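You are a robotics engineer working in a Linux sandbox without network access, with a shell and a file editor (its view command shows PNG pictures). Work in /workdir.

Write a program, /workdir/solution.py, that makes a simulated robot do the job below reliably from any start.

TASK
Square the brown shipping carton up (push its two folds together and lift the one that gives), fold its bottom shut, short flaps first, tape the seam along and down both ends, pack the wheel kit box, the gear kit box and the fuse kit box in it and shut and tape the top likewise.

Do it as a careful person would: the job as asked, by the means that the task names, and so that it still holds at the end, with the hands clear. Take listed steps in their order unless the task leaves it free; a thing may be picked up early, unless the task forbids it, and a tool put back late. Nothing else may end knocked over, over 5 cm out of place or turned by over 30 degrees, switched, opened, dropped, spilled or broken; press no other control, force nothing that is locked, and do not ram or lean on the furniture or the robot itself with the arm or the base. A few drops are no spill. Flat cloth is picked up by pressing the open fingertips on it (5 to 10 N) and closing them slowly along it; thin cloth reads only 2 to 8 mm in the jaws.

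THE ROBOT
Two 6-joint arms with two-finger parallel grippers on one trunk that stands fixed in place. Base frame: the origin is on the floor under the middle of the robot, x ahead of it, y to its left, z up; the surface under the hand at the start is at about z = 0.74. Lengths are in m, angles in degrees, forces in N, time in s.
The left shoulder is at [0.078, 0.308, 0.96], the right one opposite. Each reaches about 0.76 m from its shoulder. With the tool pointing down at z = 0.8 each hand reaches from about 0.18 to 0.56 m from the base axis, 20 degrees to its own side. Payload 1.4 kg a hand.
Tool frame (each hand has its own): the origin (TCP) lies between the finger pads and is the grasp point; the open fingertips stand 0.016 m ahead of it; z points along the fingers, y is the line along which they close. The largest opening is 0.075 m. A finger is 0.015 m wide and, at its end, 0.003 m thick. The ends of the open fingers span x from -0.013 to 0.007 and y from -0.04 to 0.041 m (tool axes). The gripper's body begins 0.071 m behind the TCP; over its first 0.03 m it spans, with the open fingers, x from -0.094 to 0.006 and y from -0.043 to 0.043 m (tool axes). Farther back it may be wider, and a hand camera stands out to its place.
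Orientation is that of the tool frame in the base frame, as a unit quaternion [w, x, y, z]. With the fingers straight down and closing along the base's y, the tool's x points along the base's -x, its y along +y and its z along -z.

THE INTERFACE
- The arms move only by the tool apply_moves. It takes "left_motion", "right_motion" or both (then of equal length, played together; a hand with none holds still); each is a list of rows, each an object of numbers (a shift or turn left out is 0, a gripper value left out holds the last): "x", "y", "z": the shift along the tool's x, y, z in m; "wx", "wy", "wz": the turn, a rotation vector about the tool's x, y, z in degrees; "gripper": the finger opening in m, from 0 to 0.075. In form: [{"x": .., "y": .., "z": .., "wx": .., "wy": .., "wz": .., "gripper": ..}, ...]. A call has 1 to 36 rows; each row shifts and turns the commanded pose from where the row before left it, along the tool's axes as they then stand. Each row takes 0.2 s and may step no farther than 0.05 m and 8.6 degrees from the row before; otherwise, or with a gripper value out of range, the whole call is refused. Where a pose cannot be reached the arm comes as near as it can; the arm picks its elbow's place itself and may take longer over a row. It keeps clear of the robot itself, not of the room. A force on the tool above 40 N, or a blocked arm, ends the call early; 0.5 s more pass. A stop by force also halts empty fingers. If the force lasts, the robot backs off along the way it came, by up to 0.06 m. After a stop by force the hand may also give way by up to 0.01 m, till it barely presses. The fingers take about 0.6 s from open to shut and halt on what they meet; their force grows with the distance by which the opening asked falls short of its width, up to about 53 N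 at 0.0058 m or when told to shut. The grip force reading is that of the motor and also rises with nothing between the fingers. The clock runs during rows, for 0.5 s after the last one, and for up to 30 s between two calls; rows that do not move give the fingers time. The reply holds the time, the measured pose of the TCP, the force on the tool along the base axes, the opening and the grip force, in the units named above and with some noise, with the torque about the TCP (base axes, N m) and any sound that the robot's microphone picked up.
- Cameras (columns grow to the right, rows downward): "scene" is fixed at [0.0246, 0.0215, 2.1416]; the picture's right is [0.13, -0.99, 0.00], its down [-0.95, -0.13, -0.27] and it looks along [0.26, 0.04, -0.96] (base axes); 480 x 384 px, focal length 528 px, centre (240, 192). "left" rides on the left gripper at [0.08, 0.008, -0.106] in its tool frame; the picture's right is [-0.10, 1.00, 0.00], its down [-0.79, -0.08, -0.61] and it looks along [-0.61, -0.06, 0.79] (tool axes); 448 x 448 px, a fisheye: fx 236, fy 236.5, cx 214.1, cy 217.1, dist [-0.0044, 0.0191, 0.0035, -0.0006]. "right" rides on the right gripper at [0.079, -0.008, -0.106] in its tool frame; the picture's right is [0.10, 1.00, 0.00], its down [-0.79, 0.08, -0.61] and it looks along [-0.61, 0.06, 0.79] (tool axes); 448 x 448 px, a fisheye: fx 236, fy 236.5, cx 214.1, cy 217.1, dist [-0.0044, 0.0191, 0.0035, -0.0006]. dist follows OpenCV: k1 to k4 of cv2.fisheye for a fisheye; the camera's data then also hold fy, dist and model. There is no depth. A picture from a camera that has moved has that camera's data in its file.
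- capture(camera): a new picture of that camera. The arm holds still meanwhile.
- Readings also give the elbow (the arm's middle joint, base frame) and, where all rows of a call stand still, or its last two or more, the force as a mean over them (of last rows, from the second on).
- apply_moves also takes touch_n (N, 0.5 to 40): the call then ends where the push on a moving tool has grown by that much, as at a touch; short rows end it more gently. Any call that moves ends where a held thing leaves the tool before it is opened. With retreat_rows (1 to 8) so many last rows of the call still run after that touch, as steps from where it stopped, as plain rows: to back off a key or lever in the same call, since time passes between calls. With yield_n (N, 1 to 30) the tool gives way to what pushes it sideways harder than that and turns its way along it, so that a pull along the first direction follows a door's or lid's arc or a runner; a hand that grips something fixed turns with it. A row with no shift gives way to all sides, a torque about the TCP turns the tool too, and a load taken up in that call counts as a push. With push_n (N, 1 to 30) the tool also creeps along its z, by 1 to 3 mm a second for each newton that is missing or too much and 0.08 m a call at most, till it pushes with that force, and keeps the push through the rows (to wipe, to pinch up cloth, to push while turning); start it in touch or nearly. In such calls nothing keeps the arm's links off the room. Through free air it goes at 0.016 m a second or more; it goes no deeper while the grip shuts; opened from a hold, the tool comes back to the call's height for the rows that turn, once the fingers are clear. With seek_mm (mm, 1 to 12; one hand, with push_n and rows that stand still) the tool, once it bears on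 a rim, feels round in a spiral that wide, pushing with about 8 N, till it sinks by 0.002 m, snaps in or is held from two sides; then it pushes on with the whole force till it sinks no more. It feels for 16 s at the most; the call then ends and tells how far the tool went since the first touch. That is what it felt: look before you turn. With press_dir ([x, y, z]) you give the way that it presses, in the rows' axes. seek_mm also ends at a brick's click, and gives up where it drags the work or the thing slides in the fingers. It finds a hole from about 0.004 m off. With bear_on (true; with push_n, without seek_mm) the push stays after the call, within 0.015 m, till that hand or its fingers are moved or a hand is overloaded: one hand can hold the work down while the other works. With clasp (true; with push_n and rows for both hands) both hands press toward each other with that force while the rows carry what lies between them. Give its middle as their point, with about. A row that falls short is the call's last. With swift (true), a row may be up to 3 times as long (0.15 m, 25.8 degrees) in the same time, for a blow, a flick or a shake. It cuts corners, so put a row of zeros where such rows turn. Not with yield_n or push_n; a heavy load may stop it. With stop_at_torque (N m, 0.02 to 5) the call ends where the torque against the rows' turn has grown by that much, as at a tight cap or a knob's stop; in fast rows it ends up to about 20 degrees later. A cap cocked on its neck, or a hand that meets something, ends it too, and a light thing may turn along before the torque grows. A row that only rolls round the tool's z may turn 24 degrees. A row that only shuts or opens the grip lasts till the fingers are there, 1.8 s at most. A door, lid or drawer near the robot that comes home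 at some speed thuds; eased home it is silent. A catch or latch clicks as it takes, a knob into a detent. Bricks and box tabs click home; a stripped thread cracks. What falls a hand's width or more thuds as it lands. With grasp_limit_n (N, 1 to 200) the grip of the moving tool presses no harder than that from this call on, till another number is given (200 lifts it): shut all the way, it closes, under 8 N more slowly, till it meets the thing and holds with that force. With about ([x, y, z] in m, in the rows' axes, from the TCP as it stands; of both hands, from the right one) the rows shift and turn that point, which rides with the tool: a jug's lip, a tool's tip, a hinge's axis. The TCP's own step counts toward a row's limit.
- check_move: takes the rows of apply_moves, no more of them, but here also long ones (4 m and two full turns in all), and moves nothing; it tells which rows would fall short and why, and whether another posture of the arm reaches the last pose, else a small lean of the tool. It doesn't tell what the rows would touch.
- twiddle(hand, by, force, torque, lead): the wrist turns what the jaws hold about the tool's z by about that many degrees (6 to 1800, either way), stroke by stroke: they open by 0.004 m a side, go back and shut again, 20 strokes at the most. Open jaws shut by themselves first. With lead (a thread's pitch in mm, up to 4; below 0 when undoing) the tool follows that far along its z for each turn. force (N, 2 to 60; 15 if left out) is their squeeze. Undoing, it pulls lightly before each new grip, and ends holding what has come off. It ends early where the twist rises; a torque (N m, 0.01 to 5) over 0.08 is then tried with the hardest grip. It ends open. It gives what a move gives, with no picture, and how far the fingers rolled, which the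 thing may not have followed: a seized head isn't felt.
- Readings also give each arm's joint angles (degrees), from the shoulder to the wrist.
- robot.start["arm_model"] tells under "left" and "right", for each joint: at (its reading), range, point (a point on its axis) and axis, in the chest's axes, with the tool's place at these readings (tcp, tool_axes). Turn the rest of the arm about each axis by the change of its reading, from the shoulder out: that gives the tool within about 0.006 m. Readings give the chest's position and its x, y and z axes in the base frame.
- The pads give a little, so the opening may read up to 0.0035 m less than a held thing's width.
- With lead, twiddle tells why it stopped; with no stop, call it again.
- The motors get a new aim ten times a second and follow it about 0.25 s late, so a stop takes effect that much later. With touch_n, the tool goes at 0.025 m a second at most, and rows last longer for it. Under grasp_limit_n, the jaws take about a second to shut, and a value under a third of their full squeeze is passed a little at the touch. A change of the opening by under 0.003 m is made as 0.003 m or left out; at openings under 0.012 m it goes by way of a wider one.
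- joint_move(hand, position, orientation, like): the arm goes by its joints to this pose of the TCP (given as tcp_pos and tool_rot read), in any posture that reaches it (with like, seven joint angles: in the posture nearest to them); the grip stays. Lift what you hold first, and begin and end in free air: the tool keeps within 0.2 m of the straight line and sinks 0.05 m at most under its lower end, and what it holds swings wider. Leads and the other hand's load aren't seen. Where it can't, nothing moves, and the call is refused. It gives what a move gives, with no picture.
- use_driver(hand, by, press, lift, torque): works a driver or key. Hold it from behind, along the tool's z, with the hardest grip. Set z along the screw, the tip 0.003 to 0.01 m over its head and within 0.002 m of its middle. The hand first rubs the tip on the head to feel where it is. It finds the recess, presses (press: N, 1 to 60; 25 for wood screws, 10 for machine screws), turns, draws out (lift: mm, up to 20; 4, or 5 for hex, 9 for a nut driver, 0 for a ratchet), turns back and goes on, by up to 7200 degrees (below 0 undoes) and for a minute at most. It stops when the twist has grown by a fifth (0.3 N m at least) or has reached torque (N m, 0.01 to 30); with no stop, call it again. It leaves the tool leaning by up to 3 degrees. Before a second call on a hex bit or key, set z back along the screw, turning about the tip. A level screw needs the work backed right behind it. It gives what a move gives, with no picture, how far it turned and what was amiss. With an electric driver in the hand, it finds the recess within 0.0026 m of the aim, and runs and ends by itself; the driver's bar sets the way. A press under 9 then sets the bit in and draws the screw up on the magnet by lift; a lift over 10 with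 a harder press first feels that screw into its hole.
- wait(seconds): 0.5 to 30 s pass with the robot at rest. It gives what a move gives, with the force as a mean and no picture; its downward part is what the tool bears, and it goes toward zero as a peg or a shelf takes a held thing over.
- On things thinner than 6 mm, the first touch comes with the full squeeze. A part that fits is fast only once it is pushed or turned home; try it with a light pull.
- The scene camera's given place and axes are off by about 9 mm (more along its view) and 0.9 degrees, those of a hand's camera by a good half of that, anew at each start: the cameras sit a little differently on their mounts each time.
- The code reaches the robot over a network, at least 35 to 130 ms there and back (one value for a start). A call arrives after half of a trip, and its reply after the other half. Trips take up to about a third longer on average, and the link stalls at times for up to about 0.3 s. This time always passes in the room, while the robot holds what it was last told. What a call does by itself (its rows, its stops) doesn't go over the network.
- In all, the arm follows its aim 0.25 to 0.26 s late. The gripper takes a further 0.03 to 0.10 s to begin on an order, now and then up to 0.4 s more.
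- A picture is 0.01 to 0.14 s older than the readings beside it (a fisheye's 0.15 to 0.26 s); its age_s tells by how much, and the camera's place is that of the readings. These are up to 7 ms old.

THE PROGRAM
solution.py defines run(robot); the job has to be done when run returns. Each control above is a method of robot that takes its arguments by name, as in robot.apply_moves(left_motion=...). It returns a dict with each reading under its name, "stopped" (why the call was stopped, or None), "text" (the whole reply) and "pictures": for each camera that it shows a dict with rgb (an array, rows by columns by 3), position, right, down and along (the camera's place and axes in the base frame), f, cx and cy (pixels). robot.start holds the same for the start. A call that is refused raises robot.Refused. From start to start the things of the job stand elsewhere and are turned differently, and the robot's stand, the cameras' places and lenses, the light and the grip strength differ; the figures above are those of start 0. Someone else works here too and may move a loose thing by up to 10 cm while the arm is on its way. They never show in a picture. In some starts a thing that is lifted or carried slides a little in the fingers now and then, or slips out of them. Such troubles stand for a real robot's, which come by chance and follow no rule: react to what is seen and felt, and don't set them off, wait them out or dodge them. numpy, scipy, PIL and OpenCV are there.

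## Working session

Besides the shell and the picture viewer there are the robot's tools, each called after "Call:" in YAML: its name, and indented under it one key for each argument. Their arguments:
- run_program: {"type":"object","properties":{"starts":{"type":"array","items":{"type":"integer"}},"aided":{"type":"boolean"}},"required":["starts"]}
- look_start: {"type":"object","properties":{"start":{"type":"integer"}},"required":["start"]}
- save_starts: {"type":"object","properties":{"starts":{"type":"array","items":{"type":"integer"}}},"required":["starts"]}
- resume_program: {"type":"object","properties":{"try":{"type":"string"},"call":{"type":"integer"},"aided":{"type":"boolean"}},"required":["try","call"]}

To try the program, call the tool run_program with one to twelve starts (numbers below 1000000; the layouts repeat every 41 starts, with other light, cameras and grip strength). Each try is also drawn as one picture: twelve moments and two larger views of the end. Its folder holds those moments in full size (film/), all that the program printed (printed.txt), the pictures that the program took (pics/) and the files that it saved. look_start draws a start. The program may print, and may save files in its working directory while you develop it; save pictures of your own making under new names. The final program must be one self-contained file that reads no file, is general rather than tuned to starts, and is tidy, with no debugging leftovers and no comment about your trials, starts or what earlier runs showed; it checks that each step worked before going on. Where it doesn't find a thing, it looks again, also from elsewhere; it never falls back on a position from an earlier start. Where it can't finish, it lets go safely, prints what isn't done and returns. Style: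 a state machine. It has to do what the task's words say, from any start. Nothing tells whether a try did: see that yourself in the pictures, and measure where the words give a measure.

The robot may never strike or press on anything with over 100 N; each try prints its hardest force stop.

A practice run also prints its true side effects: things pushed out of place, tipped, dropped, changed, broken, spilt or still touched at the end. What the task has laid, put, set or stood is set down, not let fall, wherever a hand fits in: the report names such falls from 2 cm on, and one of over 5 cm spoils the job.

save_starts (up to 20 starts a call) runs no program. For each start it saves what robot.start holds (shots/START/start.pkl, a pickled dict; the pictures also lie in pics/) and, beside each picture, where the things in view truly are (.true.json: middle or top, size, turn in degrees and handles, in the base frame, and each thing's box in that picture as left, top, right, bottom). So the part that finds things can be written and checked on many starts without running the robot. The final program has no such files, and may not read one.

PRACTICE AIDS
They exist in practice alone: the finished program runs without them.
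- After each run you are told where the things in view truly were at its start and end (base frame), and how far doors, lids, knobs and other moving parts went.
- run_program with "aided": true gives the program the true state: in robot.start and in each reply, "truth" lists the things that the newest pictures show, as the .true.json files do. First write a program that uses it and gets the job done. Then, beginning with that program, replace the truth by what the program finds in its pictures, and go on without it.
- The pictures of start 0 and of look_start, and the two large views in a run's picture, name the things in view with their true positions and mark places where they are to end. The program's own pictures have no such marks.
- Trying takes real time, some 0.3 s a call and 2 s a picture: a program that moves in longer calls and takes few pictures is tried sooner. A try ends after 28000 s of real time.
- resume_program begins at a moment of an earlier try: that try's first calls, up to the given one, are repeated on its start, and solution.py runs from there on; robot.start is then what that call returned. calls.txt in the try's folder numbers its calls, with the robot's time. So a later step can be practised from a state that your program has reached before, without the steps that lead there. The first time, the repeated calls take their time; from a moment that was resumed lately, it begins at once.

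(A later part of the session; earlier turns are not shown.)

```bash
cd /workdir && cat src/e_skills.py
```

```text
# ---------------------------------------------------------------- squaring the carton up and moving it

SHUT = dict.fromkeys(HANDS, 0.0)
TRAVEL = dict(arc=True, step=0.05, turn=8)
SETTLE = 4  # rows at rest before a picture, which is older than the readings
PARK = {'left': Pose((0.3, 0.42, 1.03), down(0, 20)), 'right': Pose((0.33, -0.36, 1.08), down(0, 20))}


def reachable(*keys, margin=3):
    return all(inverse(hand, goal)[1] > margin for key in keys for hand, goal in key.items())


def eased(hand, goal, about=None):
    """The goal, leant about the fingertips (or that point) toward the shoulder as far as the arm needs to reach it."""
    about = goal.at(TIP) if about is None else about
    axis = np.cross(about - shoulder(hand), Z)
    leant = (Pose(about, rot(axis, angle)) @ goal.shifted(-about) for angle in range(0, 61, 3))
    return next((pose for pose in leant if reachable({hand: pose}, margin=5)), goal)


def easy(key):
    return {hand: eased(hand, goal) for hand, goal in key.items()}


def raised(key, by):
    return easy({hand: goal.free().shifted(by * Z) for hand, goal in key.items()})


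def pointing(hand, points):
    """The most upright way for the fingers to touch all of these points, or None."""
    for pitch in range(10, 56, 5):
        R = down(azimuth(np.mean(points, 0) - shoulder(hand)), pitch)
        if reachable(*({hand: touch(point, R)} for point in points), margin=12):
            return R


def drag(rig, paths, press):
    """Press the shut fingertips on the first point of their path and draw them along it."""
    tools = {hand: pointing(hand, path) for hand, path in paths.items()}
    if any(R is None for R in tools.values()):
        raise Trouble('the fingertips cannot reach there')
    pulls = {hand: np.vstack([np.zeros(3), -0.55 * unit(np.diff(path, axis=0) + 1e-9)]) for hand, path in paths.items()}
    keys = [{hand: touch(paths[hand][k], R, force=press * (Z + pulls[hand][k])) for hand, R in tools.items()} for k in range(5)]
    rig.move(raised(keys[0], 0.05), grip=dict.fromkeys(tools, 0.0), **TRAVEL)
    rig.move(raised(keys[0], 0.01), *keys, step=0.012, turn=3, rest=1)
    rig.move(raised(keys[-1], 0.01), raised(keys[-1], 0.06))


def slide(rig, carton, place, turn):
    """Slide the flat carton to the place and turn it."""
    way = heading(90 - turn / 2)
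    arm = way * min(np.array([0.155, 0.095]) / np.maximum(np.abs(way @ carton.pose.R)[::2], 1e-6))

    def tracks(arms, turn):
        return {hand: [carton.moved(t * (place - carton.pose.p), t * turn).pose.at(arm @ carton.pose.R)
                       for t in np.linspace(0, 1, 5)] for hand, arm in arms.items()}

    place = np.r_[place[:2], carton.pose.p[2]]
    paths = tracks({'left': arm, 'right': -arm}, turn)
    if pointing('left', paths['left']) is None:
        paths, turn = tracks({'right': np.zeros(3)}, 0), 0
    drag(rig, paths, 6)
    return carton.moved(place - carton.pose.p, turn)


def ridge(angle):
    """Where the fold that gives is, from the carton's foot, at that spread."""
    return np.array([0, -Carton.LENGTH / 2 - Carton.WIDTH * cos(angle), Carton.WIDTH * sin(angle)])


def block(lean, force, gap=0.0):
    """The left fingertips on the table, beside the fold that stays down. They chatter if they slide tip first, so
    they wait there for the right hand to bring the carton up to them."""
    return touch((0, Carton.LENGTH / 2 + 0.005 + gap, 0), down(0, 15, -lean), force=(0, force, 5.5))


def prise(rig, carton, push):
    """Push the two folds together and lift the right one. If they come no nearer, the carton is laid down again."""
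    def hands(angle, force, gap=0.0):
        tip = ridge(angle) - (0, 0.005 + gap, np.interp(angle, [0, 8, 90], [0, 0.003, 0.02]))
        tool = down(0, 15, np.interp(angle, [8, 45, 100], [-3, 5, 20]))
        back = max(force - (np.interp(force, [10, 20], [10, 3]) if angle == 0 else 3), 0)
        return carton.foot.key(left=block(35 + max(angle - 30, 0) / 5, back, max(gap - 0.022, 0)),
                               right=touch(tip, tool, force=(0, -force, 3 if angle == 0 else -1.5)))

    def span():
        return np.linalg.norm(rig.pose('left').at(TIP) - rig.pose('right').at(TIP))

    carton = carton.moved(0.01 * carton.site.R[:, 1])
    rig.move(raised(hands(0, 0, 0.022), 0.05), grip=SHUT, **TRAVEL)
    rig.move(raised(hands(0, 0, 0.022), 0.006), hands(0, 0, 0.022), *(hands(0, force) for force in range(3, 18)), step=0.01)
    flat = span()
    rig.move(*(hands(0, force) for force in range(18, push + 1)), hands(8, push), hands(16, 0.8 * push), step=0.005)
    rig.move(hands(26, 10), hands(40, 6), hands(55, 3.5), step=0.012)
    if span() < flat - 0.025:
        carton = carton.opened(45)
        rig.move(*(hands(angle, 3.5) for angle in (70, 85, 100)), step=0.012)
        rig.move(*(hands(angle, 0) for angle in (85, 70, 55, 40)), hands(30, 0, 0.03), step=0.02)
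    else:
        rig.move(*(hands(angle, 3) for angle in (40, 25, 5)), hands(5, 0, 0.03), step=0.02)
    rig.move(raised(hands(60, 0, 0.085), 0.04))
    return carton


def square(rig, carton, most, hold):
    """Straddle the upper right fold and bend the walls past square, since they spring back."""
    def fork(angle, effort=1.0):
        lead = min(0.012, 0.025 * cos(angle) / sin(angle)) - 0.003
        tip = ridge(angle) + (0, lead, np.interp(angle, [70, 95], [-0.012, -0.02]))
        goal = touch(tip, down(0, 15, 25), (0, -0.03, 0.016),
                     -effort * np.interp(angle, [45, 70, 100, 135], [0, 2.5, 3.5, 2]) * Y)
        return goal.loaded(goal.at((0, 0.03, 0.016)), effort * np.interp(angle, [85, 105, 135], [0, 7, 6]) * Z)

    carton = carton.moved(0.008 * carton.site.R[:, 1])
    foot, first = carton.foot, carton.spread
    away = foot.key(left=block(48, 0), right=fork(first, 0).shifted(-0.033 * Y))
    rig.move(raised(away, 0.06), grip={'left': 0.0, 'right': 0.06}, **TRAVEL)
    rig.move(raised(away, 0.006), foot.key(left=block(48, 0), right=fork(first, 0).shifted(-0.02 * Y)),
             *(foot.key(left=block(48, 1.5), right=fork(a)) for a in np.linspace(first, 105, 7)), step=0.012)
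    rig.move(foot.key(left=block(48, 0, 0.04).free().shifted(0.03 * Z)),
             foot.key(left=block(35, 0, 0.14).free().shifted(0.16 * Z)))
    rig.move(*(foot.key(right=fork(a)) for a in np.linspace(110, most, 5)), step=0.01)
    rig.wait(hold)
    rig.move(*(foot.key(right=fork(a, k)) for a, k in zip(np.linspace(most, 85, 7), np.linspace(0.7, 0, 7))), step=0.012)
    rig.move(foot.key(right=fork(85, 0).shifted((0, -0.03, 0.05))))
    return carton.opened(90)


def clasp(site, point, pitch, gap=0.0, force=0.0, lean=38):
    """The closed fingertips of both hands against the end walls, on either side of the point."""
    return site.key(**{hand: touch(point + side * (0.116 + gap) * Y, down(0, pitch, -lean * side), (-0.003, 0, 0.016),
                                   side * force * Y) for hand, side in SIDE.items()})


def tumble(rig, carton, place):
    """Lift the carton by its end walls, off its centre, so that it swings by a quarter turn, and set it down."""
    pivot = np.array([(-0.03, 0, 0), (-0.04, 0, -0.008), (-0.032, 0, 0)][carton.turns])
    after, site = carton.tipped(90).placed(place, 90), carton.site
    top = max(carton.tipped(a).pose.p[2] + (rot(Y, a) @ pivot)[2] for a in range(0, 91, 10)) + 0.012
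    end = rot(Y, 90) @ pivot

    def aloft(t, height, pitch):
        between = site.toward(after.site, t)
        return clasp(between, (pivot + t * (end - pivot)) * [1, 1, 0] + (height - between.p[2]) * Z, pitch, force=5.5)

    low = site.at(pivot)[2]
    last = next((pitch for pitch in range(-15, 24, 3) if reachable(aloft(1, top, pitch), clasp(after.site, end, pitch))), 24)
    first = min(last + 70, 62)
    rig.move(raised(clasp(site, pivot, first, 0.04), 0.1), grip=SHUT, **TRAVEL)
    rig.move(clasp(site, pivot, first, 0.02))
    rig.move(clasp(site, pivot, first), aloft(0, low, first), step=0.008)
    rig.move(*(aloft(t, low + rise * (top - low), first + roll * (last - first))
               for t, rise, roll in ((0.1, 0.4, 0.15), (0.5, 0.8, 0.45), (0.9, 1, 0.8), (1, 1, 1))), step=0.012, turn=4, rest=4)
    rig.move(clasp(after.site, end - 0.004 * Z, last, force=5.5), clasp(after.site, end, last, 0.003), step=0.006)
    rig.move(clasp(after.site, end, last + 10, 0.025), raised(clasp(after.site, end, 20, 0.05), 0.1), step=0.015)
    return after


def shift(rig, carton, place, yaw):
    """Take the standing carton by its end walls and slide it to the place and the direction."""
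    after = carton.placed(place, yaw)
    sites = [carton.site.toward(after.site, t) for t in np.linspace(0, 1, 5)]
    point, lean = (-0.035 * X, 26) if min(carton.bends(Y, -Y)) > 70 else (0 * X, 38)

    def finger(hand, site, pitch, steeper, gap=0.0, force=0.0):
        return clasp(site, point + 0.002 * steeper * Z, pitch, gap, force, lean - steeper)[hand]

    def ease(hand, way):
        return min(12, *(inverse(hand, finger(hand, site, *way, 0.02))[1] for site in sites))

    choices = [(pitch, steeper) for steeper in (0, 8, 15) for pitch in range(10, 71, 5)]
    ways = {hand: max(choices, key=functools.partial(ease, hand)) for hand in HANDS}

    def hands(site, gap=0.0, force=0.0):
        return {hand: finger(hand, site, *way, gap, force) for hand, way in ways.items()}

    rig.move(raised(hands(sites[0], 0.035), 0.13), grip=SHUT, **TRAVEL)
    rig.move(hands(sites[0], 0.02))
    rig.move(hands(sites[0]), *(hands(site, force=6) for site in sites), hands(sites[-1], 0.02), step=0.008, turn=3)
    rig.move(raised(hands(sites[-1], 0.035), 0.13))
    return after


# ---------------------------------------------------------------- folding the flaps


def facing(side, angle):
    """The directions along and across a flap on that side, at that angle."""
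    return cos(angle) * Z - sin(angle) * side, sin(angle) * Z + cos(angle) * side


def on_flap(site, hand, side, angle, radius, lean, gap=0.0, push=0.0, press=0.0, twist=0.0):
    """The shut fingertips on the outside of the flap on that side (at a radius below zero: on its wall), pushing
    across it and pressing toward its hinge. At a lean of 40 the fingers' edge stands upright."""
    along, across = facing(side, angle)
    hinge = 0.111 * side + 0.047 * Z if side[1] else 0.077 * side + (0, 0.045, 0.051)
    point, force = hinge + radius * along + (0.002 + gap) * across, push * across + press * along
    if side[0] > 0:
        return site.key(left=touch(point + 0.003 * across, rot(Y, 1.7 * lean - 25) @ down(-90, 42), force=force))
    corner = (np.interp(angle, [60, 130], [-0.008, 0.007]), 0, 0.016)
    tools = (rot(Y, -tilt) @ down(azimuth(-side) + twist, lean) for tilt in range(4, 41, 3))
    goals = [site @ touch(point, tool, corner, force) for tool in tools]
    return {hand: next((goal for goal in goals if reachable({hand: goal}, margin=6)), goals[-1])}


def crease(rig, carton, side, hold):
    """Fold a flap down level while the other hand backs the wall opposite, and let it spring back halfway.

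    The fingers' slanting edge pushes it from above, because the open tube collapses when squeezed from end to end.
    """
    hand, other = HANDS if side.sum() > 0 else HANDS[::-1]
    flap = functools.partial(on_flap, carton.site, hand, side)
    brace = functools.partial(on_flap, carton.site, other, -side, 0, -0.012, 43, twist=25 * side[0])
    rig.move(raised(flap(0, 0.056, 0, 0.025), 0.05) | raised(brace(0.03), 0.1), grip=SHUT, **TRAVEL)
    rig.move(flap(0, 0.06, 0, 0.025) | brace(0.01), step=0.02)
    angle, more = 10, 0.0
    for _ in range(14):
        push = (1 if side[1] else 1.45) * (np.interp(angle, [0, 30, 45], [2, 4.5, 6.5]) + np.clip(more, -2, 5))
        radius, lean, gap, press = (np.interp(angle, [20, 40], [0.056, 0.062]), np.interp(angle, [44, 88], [0, 20]),
                                    0.022 * max(sin(36 - angle), 0), np.interp(angle, [25, 40], [3, 0]))
        rig.move(flap(angle, radius, lean, gap, push, press) | brace(0, max(push * cos(angle) - 2, 1)), step=0.008)
        lag = (rig.pose(hand).at(TIP) - rig.goal(hand).at(TIP)) @ carton.site.R @ facing(side, angle)[1]
        if angle == 90:
            break
        angle, more = min(angle + np.clip(11 - 900 * lag, -5, 16), 90), more + 250 * lag
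    rig.wait(hold)
    rig.move(flap(50, 0.062, 20) | brace(0.01), easy(flap(15, 0.11, 30)) | raised(brace(0.03), 0.1), step=0.02)
    return carton.folded(50, carton.upper(side))


def overfold(rig, carton, hold):
    """Bend both short flaps deep into the carton, so that they spring back no farther than to level."""
    def both(*stroke):
        return on_flap(carton.site, 'left', Y, *stroke) | on_flap(carton.site, 'right', -Y, *stroke)

    rig.move(both(10, 0.11, 35), grip=SHUT, **TRAVEL)
    rig.move(both(25, 0.062, 35), both(55, 0.06, 35, 0, 1.5), both(90, 0.058, 35, 0, 4.5), both(115, 0.055, 30, 0, 5),
             both(135, 0.052, 24, 0, 5.5), both(148, 0.05, 20, 0, 6), step=0.01)
    rig.wait(hold)
    rig.move(both(125, 0.052, 27), both(90, 0.058, 35), both(45, 0.062, 35), both(10, 0.11, 35), step=0.015)
    return carton.folded(90, carton.upper(Y), carton.upper(-Y))


def straddle(site, up, force=0.0):
    """The left fingertips over the two long flaps, one on each."""
    return site.key(left=touch((0, 0.045, 0.051 + up), down(-90, 42), (0, 0, 0.014), force * Z))


def hold_shut(rig, carton):
    rig.move(straddle(carton.site, 0.09), grip={'left': 0.07}, **TRAVEL)
    rig.move(straddle(carton.site, 0.06), straddle(carton.site, 0.03, 3), straddle(carton.site, 0.012, 10), step=0.01)
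    rig.move(straddle(carton.site, 0.004, 13.5), grip={'left': 0.052}, rest=2)
    return carton.folded(90, carton.upper(X), carton.upper(-X))


# ---------------------------------------------------------------- picking up and setting down


def carried(thing, grasp, up=0.0):
    """The goal of the tool that holds the thing that far above its pose."""
    pose = thing.pose.shifted(up * Z)
    return (pose @ grasp).loaded(pose.at(thing.CENTRE), -thing.weight * Z)


def take(rig, hand, thing, grasp):
    """Look at the thing once more from just above it, and grasp it."""
    rig.move(raised({hand: thing.pose @ grasp}, thing.rise), grip={hand: 0.075}, **TRAVEL)
    rig.move(raised({hand: thing.pose @ grasp}, 0.06), rest=SETTLE)
    thing = thing.checked([rig.view(hand)])
    if thing.fit < thing.sure:
        raise Trouble('the %s is no longer where it was' % thing.name)
    rig.move(raised({hand: thing.pose @ grasp}, 0.035), {hand: thing.pose @ grasp}, step=0.012, rest=2)
    if not -0.006 < rig.grip(hand, 0.0, thing.squeeze) - thing.width < 0.006 + 0.03 * abs(grasp.R[2, 1]):
        rig.grip(hand, 0.075)
        raise Trouble('the fingers missed the ' + thing.name)
    rig.held = hand, thing, grasp
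    return thing


def grasp_seen(rig):
    """The grasp as the hand's own picture shows it, since things settle and slide in the fingers."""
    hand, thing, grasp = rig.held
    view, pose = rig.view(hand), rig.pose(hand) @ grasp.inverse()
    slips = np.mgrid[-14:15, -4:5, -22:13].reshape(3, -1).T / 1000
    support = view.support(*thing.but(pose=pose).seen(view), (slips @ pose.R.T)[:, None], rough=True).mean(1)
    if support.max() < 0.12:
        raise Trouble('the %s has slipped in the fingers' % thing.name)
    return grasp.shifted(-slips[support.argmax()])


def lower(rig, thing):
    """Lower the held thing to that pose; by how much it stays above it."""
    hand, _, grasp = rig.held
    rig.move({hand: carried(thing, grasp, 0.01)}, step=0.015)
    rig.move({hand: (thing.pose @ grasp).loaded(thing.pose.p, 1.5 * Z)}, step=0.005, rest=2)
    if rig.empty():
        raise Trouble('the %s has slipped from the fingers' % thing.name)
    return rig.pose(hand).p[2] - rig.goal(hand).p[2]


def release(rig, rise, opening):
    hand = rig.held[0]
    rig.grip(hand, opening)
    here = {hand: rig.goal(hand)}
    rig.move(raised(here, 0.035), step=0.012)
    rig.move(raised(here, rise))
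    rig.held = None


def put(rig, thing, opening=0.075):
    """Set the held thing down in that pose, let go and rise."""
    lower(rig, thing)
    release(rig, thing.rise, opening)
    return thing


def let_go(rig):
    """Lower the held thing straight down till something bears it, and open the fingers."""
    hand = rig.held[0]
    with contextlib.suppress(Trouble):
        while max(rig.pose(hand).p[2] - 0.015, TABLE) < rig.goal(hand).p[2]:
            rig.move({hand: rig.goal(hand).shifted(-0.01 * Z)}, step=0.005)
    release(rig, 0.08, 0.075)


def withdraw(rig):
    """Draw the low hands back along their fingers and up."""
    for hand in HANDS:
        goal = rig.goal(hand)
        if goal.p[2] < 1.0:
            back = eased(hand, goal.free().shifted(-0.04 * goal.R[:, 2]))
            rig.move({hand: back}, raised({hand: back}, np.clip(0.98 - back.p[2], 0.01, 0.12)), step=0.015)
    rig.regain()


# ---------------------------------------------------------------- the tape gun

TAPING_GRASP = Pose(Gun.GRIP, down(180, -20))


def handy(gun, wall, margin):
    """Whether the right hand can take the gun for taping where it lies, with its wrist motor clear of the wall."""
    goal = gun.pose @ TAPING_GRASP
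    points, axes, _ = links('right', inverse('right', goal)[0])
    return (-20 < gun.yaw < 80 and reachable({'right': goal}, {'right': goal.shifted(0.04 * Z)}, margin=margin)
            and (points[4] - 0.075 * axes[4])[1] > wall + 0.036 + 0.003 * margin)


def handy_place(gun, place, wall):
    """The gun, turned and moved toward the place no more than it takes to be handy; from far off, all the way."""
    way = np.r_[place - gun.pose.p[:2], 0]
    shares = np.linspace(0, 1, 5) if np.linalg.norm(way) < 0.19 else [1]
    for share, turn in itertools.product(shares, sorted(range(180, -180, -5), key=abs)):
        if handy(gun.moved(share * way, turn), wall, 9):
            return gun.moved(share * way, turn)
    raise Trouble('there is no place where the tape gun is handy')


def turning_way(gun, after):
    """The grasp that brings the gun farthest toward that pose, and where to; None if no grasp reaches it."""
    tools = [down(0, pitch) for pitch in range(10, 51, 5)] + [down(180, pitch) for pitch in (-20, -10, 0, 10, 20, -35)]
    for (share, margin), tool in itertools.product(((1, 8), (1, -2), (0.7, 3), (0.45, 3), (0.25, 3)), tools):
        grasp, stages = Pose(Gun.GRIP, tool), [gun.but(pose=gun.pose.toward(after.pose, share * k / 4)) for k in range(5)]
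        if reachable(*({'right': carried(at, grasp, 0.012)} for at in stages), margin=margin):
            return grasp, stages[-1]


def draw_in(rig, gun, place):
    """Draw the gun toward the near side of the place, with the fingertips on its roll, behind the hub."""
    hub = gun.pose.at(Gun.ROLL)
    way = np.clip(np.r_[place - hub[:2], 0] - 0.06 * X, -0.12, 0.12)
    drag(rig, {'right': [hub - 0.025 * unit(way + 1e-9) + t * way for t in np.linspace(0, 1, 5)]}, 7)
    return gun.moved(way)


def topple(rig, gun):
    """Tip the gun that stands on its edge over by the top of its roll, on to the side that it should lie on."""
    edge = np.array([Gun.ROLL[0], 0.029, -0.029])
    drag(rig, {'right': [gun.pose.at(edge + rot(X, -angle) @ (0, -0.02, 0.11)) for angle in np.linspace(0, 48, 5)]}, 5)
    return gun.moved(0.075 * gun.pose.R[:, 1])


def rolling(site, grasp, along, up, slope, out=0.0, lift=0.0):
    """The gun on the seam, with the roller at that place, the handle at that slope, and a force on the roller.

    Held out level, the hand stands a little higher and points a little higher than it reads. Along the seam's near
    end the arm's joints turn back, and the roller trails sideways.
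    """
    R = rot(Y, 4) @ rot(X, slope) @ np.column_stack([-Y, Z, -X])
    roller = np.array([np.interp(along, [0.03, 0.08, 0.115, 0.123], [-0.0055, 0.001, 0.001, -0.005]), along, up - 0.006])
    goal = carried(Gun().but(pose=Pose(roller - R @ Gun.ROLLER, R)), grasp)
    return site.key(right=goal.loaded(roller, np.array([0, out, lift])))


def trail(rig, *keys, step=0.005):
    """Move the gun through the keys; by how far its roller stays behind."""
    rig.move(*keys, step=step, turn=4)
    roller = rig.held[2].inverse().at(Gun.ROLLER)
    return np.linalg.norm((rig.pose('right').at(roller) - rig.goal('right').at(roller))[:2])


def tape(rig, carton):
    """Roll the tape up the far end, along the seam and down the near end, and cut it there."""
    site, end, top = carton.site, 0.123, 0.065
    rig.heard.clear()
    rig.move(easy(rolling(site, TAPING_GRASP, -0.18, 0.15, 90)), arc=True, step=0.04, turn=6)
    roll = functools.partial(rolling, site, grasp_seen(rig))
    press = functools.partial(on_flap, site @ Pose((-0.006, 0.034, 0), np.eye(3)), 'left', X, 90)
    rig.move(roll(-end - 0.03, 0.07, 100), roll(-end - 0.025, -0.005, 100), step=0.015, rest=1)
    trail(rig, roll(-end, -0.005, 100), roll(-end, -0.005, 100, -5.5), roll(-end, 0.045, 100, -5.5),
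          roll(-end, 0.057, 100, -2.5))
    if 'rip' not in rig.heard:
        raise Trouble('the tape has not taken on the end wall')
    if all(trail(rig, roll(-0.11, up, 98), roll(-0.094, up, 95)) > 0.011 for up in (0.068, 0.075, 0.082)):
        raise Trouble('the roller does not come over the edge')
    if trail(rig, roll(-0.092, top, 95, -1, 6), roll(-0.08, top, 90, -1, 8), roll(-0.04, top, 76, 0, 8)) > 0.035:
        raise Trouble('the roller has caught on the carton')
    rig.move(straddle(site, 0.03))
    rig.move(press(-0.03, 35, 0.035), grip={'left': 0.0})
    rig.move(press(0.012, 35, 0.015), press(0.012, 35, -0.002, 16), step=0.012)
    if trail(rig, roll(0, top, 55, 0, 8), roll(0.04, top, 38, 0, 8), roll(0.08, top, 28, 0, 8), step=0.008) > 0.035:
        raise Trouble('the roller has caught on the carton')
    trail(rig, roll(0.115, top, 25, 0, 7), roll(0.125, top, 25, 0, 3), roll(0.132, 0.06, 25), roll(0.13, 0.035, 28),
          roll(end, 0.035, 28, 6), roll(end, -0.008, 34, 6))
    for slope in range(40, 65, 4):
        if not rig.cut():
            trail(rig, roll(end, -0.008, slope, 5))
    rig.move(roll(end + 0.035, -0.005, 45), step=0.008)
    rig.move(press(0.012, 35, 0.04))
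    rig.move({'left': PARK['left']}, **TRAVEL)
    rig.move(roll(end + 0.04, 0.12, 55), roll(-0.1, 0.12, 75), easy(roll(-0.18, 0.15, 90)))


# ---------------------------------------------------------------- the kit boxes


def grasp_of(kit, along=0.0, pitch=0.0, lean=0.0):
    """The tool's pose in the kit's own axes: across its width, with the higher fingertip well below its top."""
    return touch((along, 0, max(kit.size[2] - 0.018 - 0.03 * sin(lean), 0.03 * sin(lean))), down(0, pitch, lean))


def hand_over(rig, kit, carton, place):
    """The left hand sets the kit down where the right one reaches it."""
    kit = kit.headed(-90)
    after = kit.but(pose=Pose((*place, TABLE), rot(Z, -90)))
    beside = kit.but(pose=Pose((kit.pose.p[0], min(kit.pose.p[1], place[1] + 0.1), kit.pose.p[2]), after.pose.R))
    room = max(carton.site.local(kit.pose.p)[1] - 0.13, 0.02)
    pitches = [pitch for pitch in range(8, 57, 8) if 0.094 * cos(pitch) - 0.071 * sin(pitch) < room][:2]
    grasps = (grasp_of(kit, 0, pitch, lean) for lean in range(0, 37, 3) for pitch in pitches)
    grasp = next((g for g in grasps if reachable(*({'left': carried(at, g, 0.015)} for at in (kit, beside)))), None)
    if grasp is None:
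        raise Trouble('the %s is out of reach' % kit.name)
    kit = take(rig, 'left', kit, grasp)
    rig.move(*({'left': carried(at, grasp, up)} for at, up in ((kit, 0.012), (beside, 0.012), (after, 0.02))), step=0.02)
    return put(rig, after)


def stowing_grasp(kit, berth, stage):
    """The right hand's grasp for that berth, if it reaches the kit. At the hand-over place it may lean to do so."""
    way, (off, pitch) = kit.pose.p[:2] - stage, berth[3:]
    grasps = (grasp_of(kit, off, pitch + more) for more in (range(0, 19, 3) if np.linalg.norm(way) < 0.03 else [0]))
    if way[1] > -0.016:
        return next((g for g in grasps if reachable({'right': carried(kit.headed(90), g)}, margin=9)), None)


def stow(rig, kit, grasp, carton, berth):
    """The right hand sets the kit on the carton's floor, at the only angle at which the gripper fits in there.

    It passes the flaps nearer to the middle and then moves out to the wall, clear of the kits that are in already.
    """
    across, along, tilt, off, pitch = berth
    tool = carton.site @ Pose((across, along, -0.047), rot(Y, -tilt) @ rot(Z, 90)) @ grasp_of(kit, off, pitch)
    after, out = kit.but(pose=tool @ grasp.inverse()), math.copysign(0.006, across) * carton.site.R[:, 0]
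    kit = take(rig, 'right', kit.headed(90), grasp)
    rig.move(*({'right': eased('right', carried(at, grasp, 0.235))} for at in (kit, after.moved(-out))))
    rig.move(*({'right': carried(after.moved(-out), grasp, up)} for up in (0.14, 0.075)), step=0.015)
    for spot in (after, after.moved(out)):
        rig.move({'right': carried(spot, grasp, 0.055)}, step=0.015)
        if lower(rig, spot) < 0.024:
            release(rig, 0.18, kit.width + 0.006)
            return spot
    raise Trouble('something is in the way of the ' + kit.name)
```

```bash
cd /workdir && cat src/f_job.py src/b_rig.py
```

```text
# ---------------------------------------------------------------- the job

SURVEY = {
    'left': [(16, 41, 49, 66, 58, 82), (22, 16, 136, -15, 45, 77), (-8, 2, 117, 65, 48, 97), (64, 1, 98, 78, 142, 82),
             (69, -29, 108, 72, 130, 59), (47, 14, 123, 21, 131, -51), (41, 29, 93, 69, 91, -89), (-8, 23, 77, 69, 45, -59)],
    'right': [(-31, 0, 146, 9, 54, 84), (39, -23, 120, 71, 141, 40), (-23, 44, 73, 77, 58, 46), (-6, 43, 40, 79, 115, 37),
              (13, 30, 88, 79, 127, -56), (30, 4, 115, 58, 128, -90), (9, 17, 76, 75, 59, -69), (-25, 24, 80, 65, 70, -67)]}
BERTHS = [(0.039, -0.03, 10, 0.022, -3), (-0.033, 0.0, -5, 0.0, 0), (0.039, 0.058, 9, -0.023, 18)]
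SIGHT = unit([-0.2, 0, 1])
STANCES = [{'left': (-20, 24), 'right': (20, 24)}, {'left': (10, 33), 'right': (50, 33)}]
LIMITS = dict(survey=3, look=120, decide=200, lay=12, open=8, square=4, tumble=9, fold_short=16, fold_long=16, tape=10,
              inspect=6, put_back=8, pack=24, recover=12)


class Job:
    """The state machine. Each state is a method that returns the next one; `decide` picks it by what was last seen."""

    def __init__(self, robot):
        self.rig, self.tries = Rig(robot), collections.Counter()
        self.carton, self.gun, self.kits = Carton(), Gun(), kits()
        self.before, self.mat, self.gun_home, self.taped, self.packed = None, None, None, 0, 0

    def run(self):
        state = self.survey
        while state and self.tries[state.__name__] < LIMITS[state.__name__]:
            self.tries[state.__name__] += 1
            try:
                state = state()
            except Trouble as trouble:
                print('%s: %s' % (state.__name__, trouble))
                state = self.recover
        if state:
            self.give_up()

    # ------------------------------------------------------------ seeing

    def viewpoint(self, hand, target, turn, pitch, distance):
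        """The tool's pose whose camera shows the target, as nearly at that turn, pitch and distance as the arm can."""
        camera, pitches = self.rig.arms[hand].mount.p, sorted(range(0, 61, 3), key=lambda other: abs(other - pitch))
        for share, farther, pitch in itertools.product((1, 0.7, 0.4, 0), (1, 0.85, 1.2), pitches):
            R = down(azimuth(target - shoulder(hand)) + share * turn, pitch)
            goal = Pose(target - R @ (camera + farther * distance * SIGHT), R)
            if reachable({hand: goal}, margin=5):
                return goal
        raise Trouble('the %s hand cannot look at %s' % (hand, np.round(target, 2)))

    def views_of(self, target, stance, distance=0.42):
        self.rig.move({hand: self.viewpoint(hand, target, *stance[hand], distance) for hand in stance},
                      grip=dict.fromkeys(stance, 0.075), rest=SETTLE, **TRAVEL)
        views = [self.rig.view(hand) for hand in stance]
        if len(stance) == 2:
            self.rig.regain()
        return views

    def survey(self):
        """Look around with both hands, calibrate the arms by the pictures and find the things in them."""
        rig, views, roll = self.rig, [], 8 * (self.tries['survey'] - 1) * np.eye(6)[5]
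        for pair in zip(*SURVEY.values()):
            rig.move({hand: forward(hand, q + roll) for hand, q in zip(HANDS, pair)}, rest=SETTLE, **TRAVEL)
            views += [rig.view(hand) for hand in HANDS]
        errors, share = calibrate(views, {hand: arm.mount for hand, arm in rig.arms.items()})
        for hand, arm in rig.arms.items():
            arm.errors = errors[hand]
        for view in views:
            view.pose = camera_pose(view.hand, view.q, rig.arms[view.hand].mount, errors[view.hand])
        self.carton, self.gun, *anchors = (thing.found(views) for thing in (self.carton, self.gun, *self.kits))
        rows = [[kit.but(pose=anchor.pose).moved(kit.seat - anchor.seat).snapped(views, 0.016, 6) for kit in self.kits]
                for anchor in anchors]
        self.kits = max(rows, key=lambda row: sum(kit.fit for kit in row))
        if share < 0.3 or min(self.carton.fit, self.gun.fit, np.mean([kit.fit for kit in self.kits])) < Thing.sure / 2:
            return self.survey
        self.mat = np.median([kit.pose.p - kit.seat for kit in self.kits], 0)
        return self.look

    def look(self):
        """Find the carton: as the last step was to leave it, or as it was before that step."""
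        views, aim = [], self.carton
        for stance in STANCES:
            views += self.views_of(aim.pose.p, stance)
            seen = self.carton.refined(views)
            if seen.fit < 1.25 * seen.sure:
                seen = best([seen] + [guess.refined(views, 60) for guess in (self.carton, self.before) if guess])
            if seen.fit < seen.sure:
                seen = best([seen] + [self.carton.moved(side * 0.2 * Y).refined(views, 30) for side in (1, -1)])
            if seen.fit > 1.25 * seen.sure and seen.near(aim, 0.05, 180):
                break
            aim = seen if seen.fit > seen.sure else aim
        if seen.fit < seen.sure:
            raise Trouble('the carton is not to be seen')
        self.carton = self.before = seen.folded(90, slice(self.taped)).rested()
        return self.decide

    def find(self, hand, thing):
        """Look for a kit box or the gun where it should be, then around there and from elsewhere."""
        views, target, thing = [], thing.pose.p, thing.but(screens=self.carton.pose.at(self.carton.panels()))
        for stance, distance in (((0, 8), 0.32), ((25, 25), 0.4), ((-25, 35), 0.42)):
            views += self.views_of(target, {hand: stance}, distance)
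            seen = thing.refined(views)
            if seen.fit < 1.5 * seen.sure:
                seen = best([seen, self.settled(thing.found(views)).checked(views)])
            if seen.fit > seen.sure:
                return seen
        raise Trouble('the %s is not to be seen' % thing.name)

    def settled(self, thing):
        """The thing at the height of what it stands on."""
        if not isinstance(thing, Kit):
            return thing
        padded = self.carton.holds(thing) or (np.abs(thing.pose.p - self.mat)[:2] < (0.14, 0.075)).all()
        return thing.moved((TABLE + 0.008 * padded - thing.pose.p[2]) * Z)

    # ------------------------------------------------------------ deciding

    def place(self, step):
        """Where the carton, a kit or the gun is to be for a step: within reach, and clear of the other things."""
        x, y, _ = self.mat
        near, left, right = max(x - 0.1, 0.39), min(y - 0.22, -0.05), max(y - 0.44, self.gun.pose.p[1] + 0.26, -0.28)
        return np.array({'spin': (x - 0.07, y - 0.35), 'square': (max(x - 0.125, 0.39), y - 0.395),
                         'tumble': (max(x - 0.08, 0.39), left), 'fold': (near, left),
                         'tape': (max(near, 0.44), min(y - 0.225, -0.145)), 'pack': (near, right),
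                         'stage': (max(x - 0.155, 0.31), self.carton.pose.p[1] + (0.23, 0.235, 0.28)[self.packed % 3]),
                         'gun': (max(x - 0.07, 0.42), y - 0.64)}[step])

    def astray(self, step, yaw, distance=0.02, turn=5):
        return (np.linalg.norm(self.carton.pose.p[:2] - self.place(step)) > distance
                or abs(wrap(self.carton.yaw - yaw, 360 if self.carton.spread < 10 else 180)) > turn)

    def decide(self):
        carton = self.carton
        if self.rig.cut():
            return self.inspect
        if carton.spread < 10:
            return self.lay if self.astray('square', 90) else self.open
        if carton.turns == 0 and abs(carton.spread - 90) > 5:
            return self.square
        if self.gun_home and (self.taped == 2 or carton.turns != (1, 3)[self.taped]):
            return self.put_back
        if self.taped == 2:
            return None
        if carton.turns != (1, 3)[self.taped]:
            return self.tumble
        if self.taped and self.packed < 3:
            return self.pack
        return self.fold_short if min(carton.bends(Y, -Y)) < 70 and max(carton.bends(X, -X)) < 30 else self.fold_long

    # ------------------------------------------------------------ the steps

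    def lay(self):
        turn = wrap(90 - self.carton.yaw)
        self.carton = slide(self.rig, self.carton, self.place('spin' if abs(turn) > 40 else 'square'), np.clip(turn, -40, 40))
        return self.look

    def open(self):
        self.carton = prise(self.rig, self.carton, min(24 + self.tries['open'], 27))
        return self.look

    def square(self):
        self.carton = square(self.rig, self.carton, 135, 6 * self.tries['square'])
        return self.look

    def tumble(self):
        if self.carton.turns == 1 and self.astray('fold', 90, 0.06, 12):
            self.carton = shift(self.rig, self.carton, self.place('fold'), 90)
        else:
            self.carton = tumble(self.rig, self.carton, self.place('tumble'))
        return self.look

    def fold_short(self):
        fresh = [side for side in (-Y, Y) if self.carton.bends(side)[0] < 35]
        if self.astray('fold', 90, 0.04, 10):
            self.carton = shift(self.rig, self.carton, self.place('fold'), 90)
        elif fresh:
            self.carton = crease(self.rig, self.carton, fresh[0], 0.5)
        else:
            self.carton = overfold(self.rig, self.carton, 8)
        return self.look

    def fold_long(self):
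        fresh = [side for side in (-X, X) if self.carton.bends(side)[0] < 38]
        if self.astray('tape', 128, 0.02, 4.5):
            self.carton = shift(self.rig, self.carton, self.place('tape'), 127)
        elif fresh:
            self.carton = crease(self.rig, self.carton, fresh[0], 4)
        else:
            return self.tape
        return self.look

    def find_gun(self):
        seen = self.find('right', self.gun)
        self.gun = seen.but(on_edge=False)
        if seen.on_edge:
            self.gun = topple(self.rig, self.gun)
            raise Trouble('the tape gun stood on its edge')

    def take_gun(self, grasp):
        self.gun = take(self.rig, 'right', self.gun, grasp)
        self.gun_home = self.gun_home or self.gun

    def move_gun(self, after):
        """Bring the gun a step nearer to that pose."""
        way = turning_way(self.gun, after)
        if way is None:
            self.gun = draw_in(self.rig, self.gun, self.place('gun'))
            return
        grasp, after = way
        self.take_gun(grasp)
        self.rig.move(*({'right': carried(at, grasp, 0.012)} for at in (self.gun, after)), step=0.015, turn=4)
        self.gun = put(self.rig, after, 0.058)

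    def ready_gun(self):
        wall = self.mat[1] - 0.885
        for _ in range(5):
            self.find_gun()
            if handy(self.gun, wall, 3):
                return
            self.move_gun(handy_place(self.gun, self.place('gun'), wall))
        raise Trouble('the tape gun does not come to lie ready')

    def tape(self):
        """Lay the gun ready if need be, hold the long flaps shut with the left hand and tape with the right one."""
        rig = self.rig
        self.carton = hold_shut(rig, self.carton)
        self.ready_gun()
        self.take_gun(TAPING_GRASP)
        low, high = carried(self.gun, TAPING_GRASP, 0.07), eased('right', carried(self.gun.moved(0.03 * Y), TAPING_GRASP, 0.2))
        rig.move({'right': low}, {'right': high}, step=0.02)
        tape(rig, self.carton)
        rig.move({'right': high}, arc=True, step=0.04, turn=6)
        rig.move({'right': low}, step=0.02)
        put(rig, self.gun, 0.058)
        return self.inspect

    def inspect(self):
        """The seam counts as taped if it stays shut and the tape shows all along it and down both ends."""
        self.carton = self.carton.sealed(self.taped + 1)
        self.look()
        views = (self.views_of(self.carton.site.at((0, 0.06, 0.05)), {'left': (0, 33)}, 0.36)
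                 + self.views_of(self.carton.site.at((0, -0.112, 0.03)), {'right': (75, 20)}, 0.3))
        shut, bare = min(self.carton.bends(X, -X)) > 70, self.carton.bare_spots(views)
        if shut and (not bare or self.tries['inspect'] >= 3):
            if bare:
                print('Not done: covering all of the %s seam and its ends with tape' % ('bottom', 'top')[self.taped])
            self.taped, self.tries['inspect'] = self.taped + 1, 0
        self.carton = self.carton.sealed(self.taped)
        self.rig.heard.clear()
        return self.decide

    def put_back(self):
        self.find_gun()
        if self.gun.near(self.gun_home, 0.02, 10):
            self.gun_home = None
            return self.look
        self.move_gun(self.gun_home)
        return self.put_back

    def pack(self):
        """Bring the next kit box a step nearer to its berth. One that was lost over the carton may lie in it unseen."""
        if self.astray('pack', 90, 0.03, 8):
            self.carton = shift(self.rig, self.carton, self.place('pack'), 90)
            return self.look
        kit, berth, stage = self.kits[self.packed], BERTHS[self.packed], self.place('stage')
        hand = 'right' if self.carton.holds(kit) or stowing_grasp(kit, berth, stage) else 'left'
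        self.rig.move({other: PARK[other] for other in HANDS if other != hand}, **TRAVEL)
        try:
            kit = self.find(hand, kit)
        except Trouble:
            if not self.carton.holds(kit):
                raise
        self.kits[self.packed] = kit
        if not self.carton.holds(kit):
            if hand == 'left':
                self.kits[self.packed] = hand_over(self.rig, kit, self.carton, stage)
                return self.pack
            grasp = stowing_grasp(kit, berth, stage)
            if grasp is None:
                return self.pack
            kit = self.kits[self.packed] = stow(self.rig, kit, grasp, self.carton, berth)
        self.look()
        self.packed += self.carton.holds(kit)
        return self.decide

    # ------------------------------------------------------------ when something goes wrong

    def recover(self):
        """Draw the hands back. What one of them still holds goes back; what it has lost is sought below it."""
        rig = self.rig
        if rig.held and rig.empty():
            (hand, thing, grasp), rig.held = rig.held, None
            lost = self.settled(thing.moved(((rig.pose(hand) @ grasp.inverse()).p - thing.pose.p) * [1, 1, 0]))
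            if isinstance(thing, Kit):
                self.kits[self.packed] = lost
            else:
                self.gun = lost
        withdraw(rig)
        if rig.held:
            hand, thing, grasp = rig.held
            rig.move(raised({hand: rig.goal(hand)}, max(1.0 - rig.goal(hand).p[2], 0)))
            rig.move({hand: eased(hand, carried(thing, grasp, 0.2))}, arc=True, step=0.04, turn=6)
            put(rig, thing)
        return self.survey if self.mat is None else self.look

    def give_up(self):
        with contextlib.suppress(Trouble):
            self.recover()
        with contextlib.suppress(Trouble):
            if self.rig.held:
                let_go(self.rig)
            withdraw(self.rig)
        steps = ['squaring the carton up', 'shutting and taping its bottom', *('packing the ' + kit.name for kit in self.kits),
                 'shutting and taping its top']
        done = (self.carton.turns > 0) + self.taped + self.packed
        print('Not done: ' + ', '.join(steps[done:] + ['putting the tape gun back'] * bool(self.gun_home)))


def run(robot):
    Job(robot).run()


def read_pose(reading, hand):
    w, x, y, z = reading[hand + '_tool_rot']
    return Pose(reading[hand + '_tcp_pos'], Rotation.from_quat([x, y, z, w]).as_matrix())


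def picture_pose(picture):
    axes = np.column_stack([picture['right'], picture['down'], picture['along']])
    return Pose(picture['position'], Rotation.from_matrix(axes).as_matrix())


Order = collections.namedtuple('Order', 'sent aim drag goal')


class Arm:
    """Turns goals for the true tool into orders, which lead it by the joints' errors, friction and give."""

    def __init__(self, hand, start):
        self.hand, self.errors, self.opening = hand, np.zeros(12), 0.075
        self.mount = read_pose(start, hand).inverse() @ picture_pose(start['pictures'][hand])
        self.order = None
        self.stand(read_pose(start, hand))

    def stand(self, sent):
        q = inverse(self.hand, sent)[0]
        self.order = Order(sent, q, np.zeros(6), forward(self.hand, q + self.errors[:6]))

    def joints(self, read):
        """The joint angles behind a reading of the tool, but for the errors of their zeros."""
        q = inverse(self.hand, read)[0]
        return q + bending(self.hand, q, self.order.goal.wrench)[1] - PLAY * self.order.drag

    def orders(self, goals):
        out = [self.order]
        for goal in goals:
            q, margin = inverse(self.hand, goal)
            if margin < -5:
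                raise Trouble('the %s hand cannot reach %s' % (self.hand, np.round(goal.p, 2)))
            aim = q - self.errors[:6] - sum(bending(self.hand, q, goal.wrench))
            drag = np.clip(out[-1].drag + (aim - out[-1].aim) / 0.25, -1, 1)
            sent = forward(self.hand, np.clip(aim + (FRICTION + PLAY) * drag - SAG, *JOINT_RANGE.T))
            out.append(Order(sent, aim, drag, goal))
        return out


def steps(a, b, step, turn):
    return max(np.linalg.norm(b.p - a.p) / step, np.linalg.norm(rotvec(a.R.T @ b.R)) / turn)


class Rig:
    """The robot: both arms, their grippers and their cameras."""

    def __init__(self, robot):
        self.robot, self.reading, self.heard, self.held = robot, robot.start, [], None
        self.arms, self.adrift = {hand: Arm(hand, robot.start) for hand in HANDS}, set()

    def goal(self, hand):
        return self.arms[hand].order.goal

    def pose(self, hand):
        arm = self.arms[hand]
        return forward(hand, arm.joints(read_pose(self.reading, hand)) + arm.errors[:6])

    def width(self, hand):
        return self.reading[hand + '_grip_width']

    def empty(self):
        """Whether the fingers have let go of what they held, or lost it."""
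        hand, thing, _ = self.held
        return self.arms[hand].opening > 0 or self.width(hand) < thing.width - 0.008

    def cut(self):
        """Whether the last thing heard of the tape was the blade going through it."""
        return self.heard[-1:] == ['snap']

    def call(self, control, **arguments):
        """A stop leaves both arms' commands where the arms are; one that falls short a little may go on."""
        try:
            self.reading = getattr(self.robot, control)(**arguments)
        except self.robot.Refused as refusal:
            raise Trouble(refusal) from None
        self.heard += re.findall(r'\b(rip|snap)\b', self.reading['text'])
        shortfalls = re.findall(r'short by ([\d.]+) m and ([\d.]+) degrees', self.reading['text'])
        if shortfalls or self.reading['stopped']:
            self.adrift = set(HANDS)
        if self.reading['stopped']:
            for hand, arm in self.arms.items():
                arm.stand(read_pose(self.reading, hand))
            raise Trouble(self.reading['stopped'])
        if any(float(way) > 0.015 or float(turn) > 6 for way, turn in shortfalls):
            raise Trouble('an arm fell short')

    def path(self, keys, step, turn, arc):
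        here = {hand: self.goal(hand) for key in keys for hand in key}
        path = {hand: [] for hand in here}
        for key in keys:
            there = {**here, **key}
            rows = max(max(steps(here[h], there[h], step, turn),
                           np.linalg.norm(there[h].wrench[:3] - here[h].wrench[:3]) / 2, 1) for h in here)
            ends = {h: (inverse(h, here[h])[0], inverse(h, there[h])[0]) for h in here}
            if arc:
                rows = max(rows, *(np.abs(b - a).max() / turn for a, b in ends.values()))
            for t in np.linspace(0, 1, math.ceil(rows) + 1)[1:]:
                for hand, (a, b) in ends.items():
                    pose = here[hand].toward(there[hand], t)
                    on = forward(hand, a + t * (b - a)) if arc and t < 1 else pose
                    path[hand].append(Pose(on.p, on.R, pose.wrench))
            here = there
        return path

    def move(self, *keys, step=0.025, turn=6.0, arc=False, grip=None, rest=0, **options):
        """Go through the keys ({hand: goal}), straight or (arc) by the joints, and stand for `rest` rows."""
        path = self.path(keys, step, turn, arc)
        plans = {hand: self.arms[hand].orders(goals + goals[-1:] * rest) for hand, goals in path.items()}
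        for hand, opening in (grip or {}).items():
            self.arms[hand].opening = opening
        rows = []
        for before, after in itertools.pairwise(zip(*plans.values())):
            parts = math.ceil(max(1, *(steps(a.sent, b.sent, 0.048, 8.3) for a, b in zip(before, after))))
            rows += [[b._replace(sent=a.sent.toward(b.sent, k / parts)) for a, b in zip(before, after)]
                     for k in range(1, parts + 1)]
        size = math.ceil(len(rows) / math.ceil(len(rows) / 36))
        for first in range(0, len(rows), size):
            self.send(dict(zip(plans, zip(*rows[first:first + size]))), options)

    def send(self, orders, options):
        motion = {}
        for hand, column in orders.items():
            arm, rows = self.arms[hand], []
            for order in column:
                step, arm.order = arm.order.sent.inverse() @ order.sent, order
                numbers = map(float, (*step.p, *rotvec(step.R), arm.opening))
                rows.append(dict(zip(('x', 'y', 'z', 'wx', 'wy', 'wz', 'gripper'), numbers)))
            motion[hand + '_motion'] = rows
        self.call('apply_moves', **motion, **options)

    def regain(self):
        """In free air: send the arms whose commands are in doubt to absolute poses, where the robot finds a way."""
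        for hand in sorted(self.adrift):
            sent = self.arms[hand].order.sent
            x, y, z, w = Rotation.from_matrix(sent.R).as_quat().tolist()
            with contextlib.suppress(Trouble):
                self.call('joint_move', hand=hand, position=sent.p.tolist(), orientation=[w, x, y, z])
                self.adrift.remove(hand)

    def grip(self, hand, opening, limit=200):
        self.arms[hand].opening = opening
        self.call('apply_moves', **{hand + '_motion': [{'gripper': opening}]}, grasp_limit_n=limit)
        return self.width(hand)

    def wait(self, seconds):
        self.call('wait', seconds=seconds)

    def view(self, hand):
        arm, picture = self.arms[hand], self.robot.capture(camera=hand)['pictures'][hand]
        view = View(picture, hand, arm.joints(picture_pose(picture) @ arm.mount.inverse()))
        view.pose = camera_pose(hand, view.q, arm.mount, arm.errors)
        return view
```

```bash
cd /workdir && cat runs/085_start209/printed.txt | head -40; ls runs/085_start209 | head; python3 cl.py 085_start209 440 475; cat pt/stow.py; cat cl.py
```

```text
tape: stopped in row 9 (right hand): the held thing left the tool; the commanded pose is now the measured one
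tape: the tape gun cannot be taken
tape: the tape gun cannot be taken
tape: the tape gun cannot be taken
tape: the tape gun cannot be taken
tape: the tape gun cannot be taken
tape: the tape gun cannot be taken
tape: the tape gun cannot be taken
Not done: shutting and taping its top, putting the tape gun back
calls.txt
film
film.png
pics
printed.txt
solution.py
440:1.0 441:3.1 442:491_right 443:4.4 444:1.6 445:495_right 446:2.6 447:1.1 448:2.8 449:6.8 450:500_right 451:3.4 452:2.4 453:0.7J 454:0.8J 455:3.0 456:506_left 457:507_right 458:5.4 459:2.8 460:1.3 461:3.0 462:512_right 463:5.0 464:1.3 465:2.8 466:516_left 467:517_right 468:5.3 469:2.8 470:1.3 471:4.2 472:523_right 473:3.7 474:1.4 475:4.0
_send1 = Rig.send
def _send2(g, orders, options):
    _send1(g, orders, options)
    f = sys._getframe(1); names = []
    while f: names.append((f.f_code.co_name, f.f_lineno - f.f_code.co_firstlineno)); f = f.f_back
    N = dict(names)
    if 'stow' in N and 'take' not in N and N['stow'] > 6:
        for cam in ('scene', 'right'): g.robot.capture(camera=cam)
        c = true_carton(D.true or D.job.carton); D.true = c or D.true; c = D.true
        s = ''
        for k in D.job.kits:
            t = true_thing(k)
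            if t and c.holds(t): s += ' %s%s y%.0f t%.0f' % (k.name[0], f0(1000 * (c.site.local(t.pose.p) + 0.047 * Z)), wrap(t.yaw - c.yaw, 180), t.tilt)
        log('STOW', D.job.packed, 'lower' if 'lower' in N else 'release' if 'release' in N else N['stow'], 'car', f0(1000 * D.job.carton.site.local(c.site.p)[:2]), 'F', f0(g.reading['right_force']), s)
Rig.send = _send2
"""cl.py RUN_startN a b : calls with durations and picture names"""
import glob,sys
d='runs/'+sys.argv[1]
P=[p.split('/')[-1][:-4] for p in sorted(glob.glob(d+'/pics/*.png'),key=lambda p:int(p.split('/')[-1].split('_')[0])) if not p.split('/')[-1].startswith('000')]
k=0; t0=0; out=[]
for l in (l.split() for l in open(d+'/calls.txt')):
    t=float(l[1]); n=int(l[0])
    if l[-1]=='capture': s=P[k]; k+=1
    else: s='%.1f'%(t-t0)+{'joint_move':'J','wait':'W'}.get(l[-1],'')
    t0=t
    if int(sys.argv[2])<=n<=int(sys.argv[3]): out.append('%d:%s'%(n,s))
print(' '.join(out))
```

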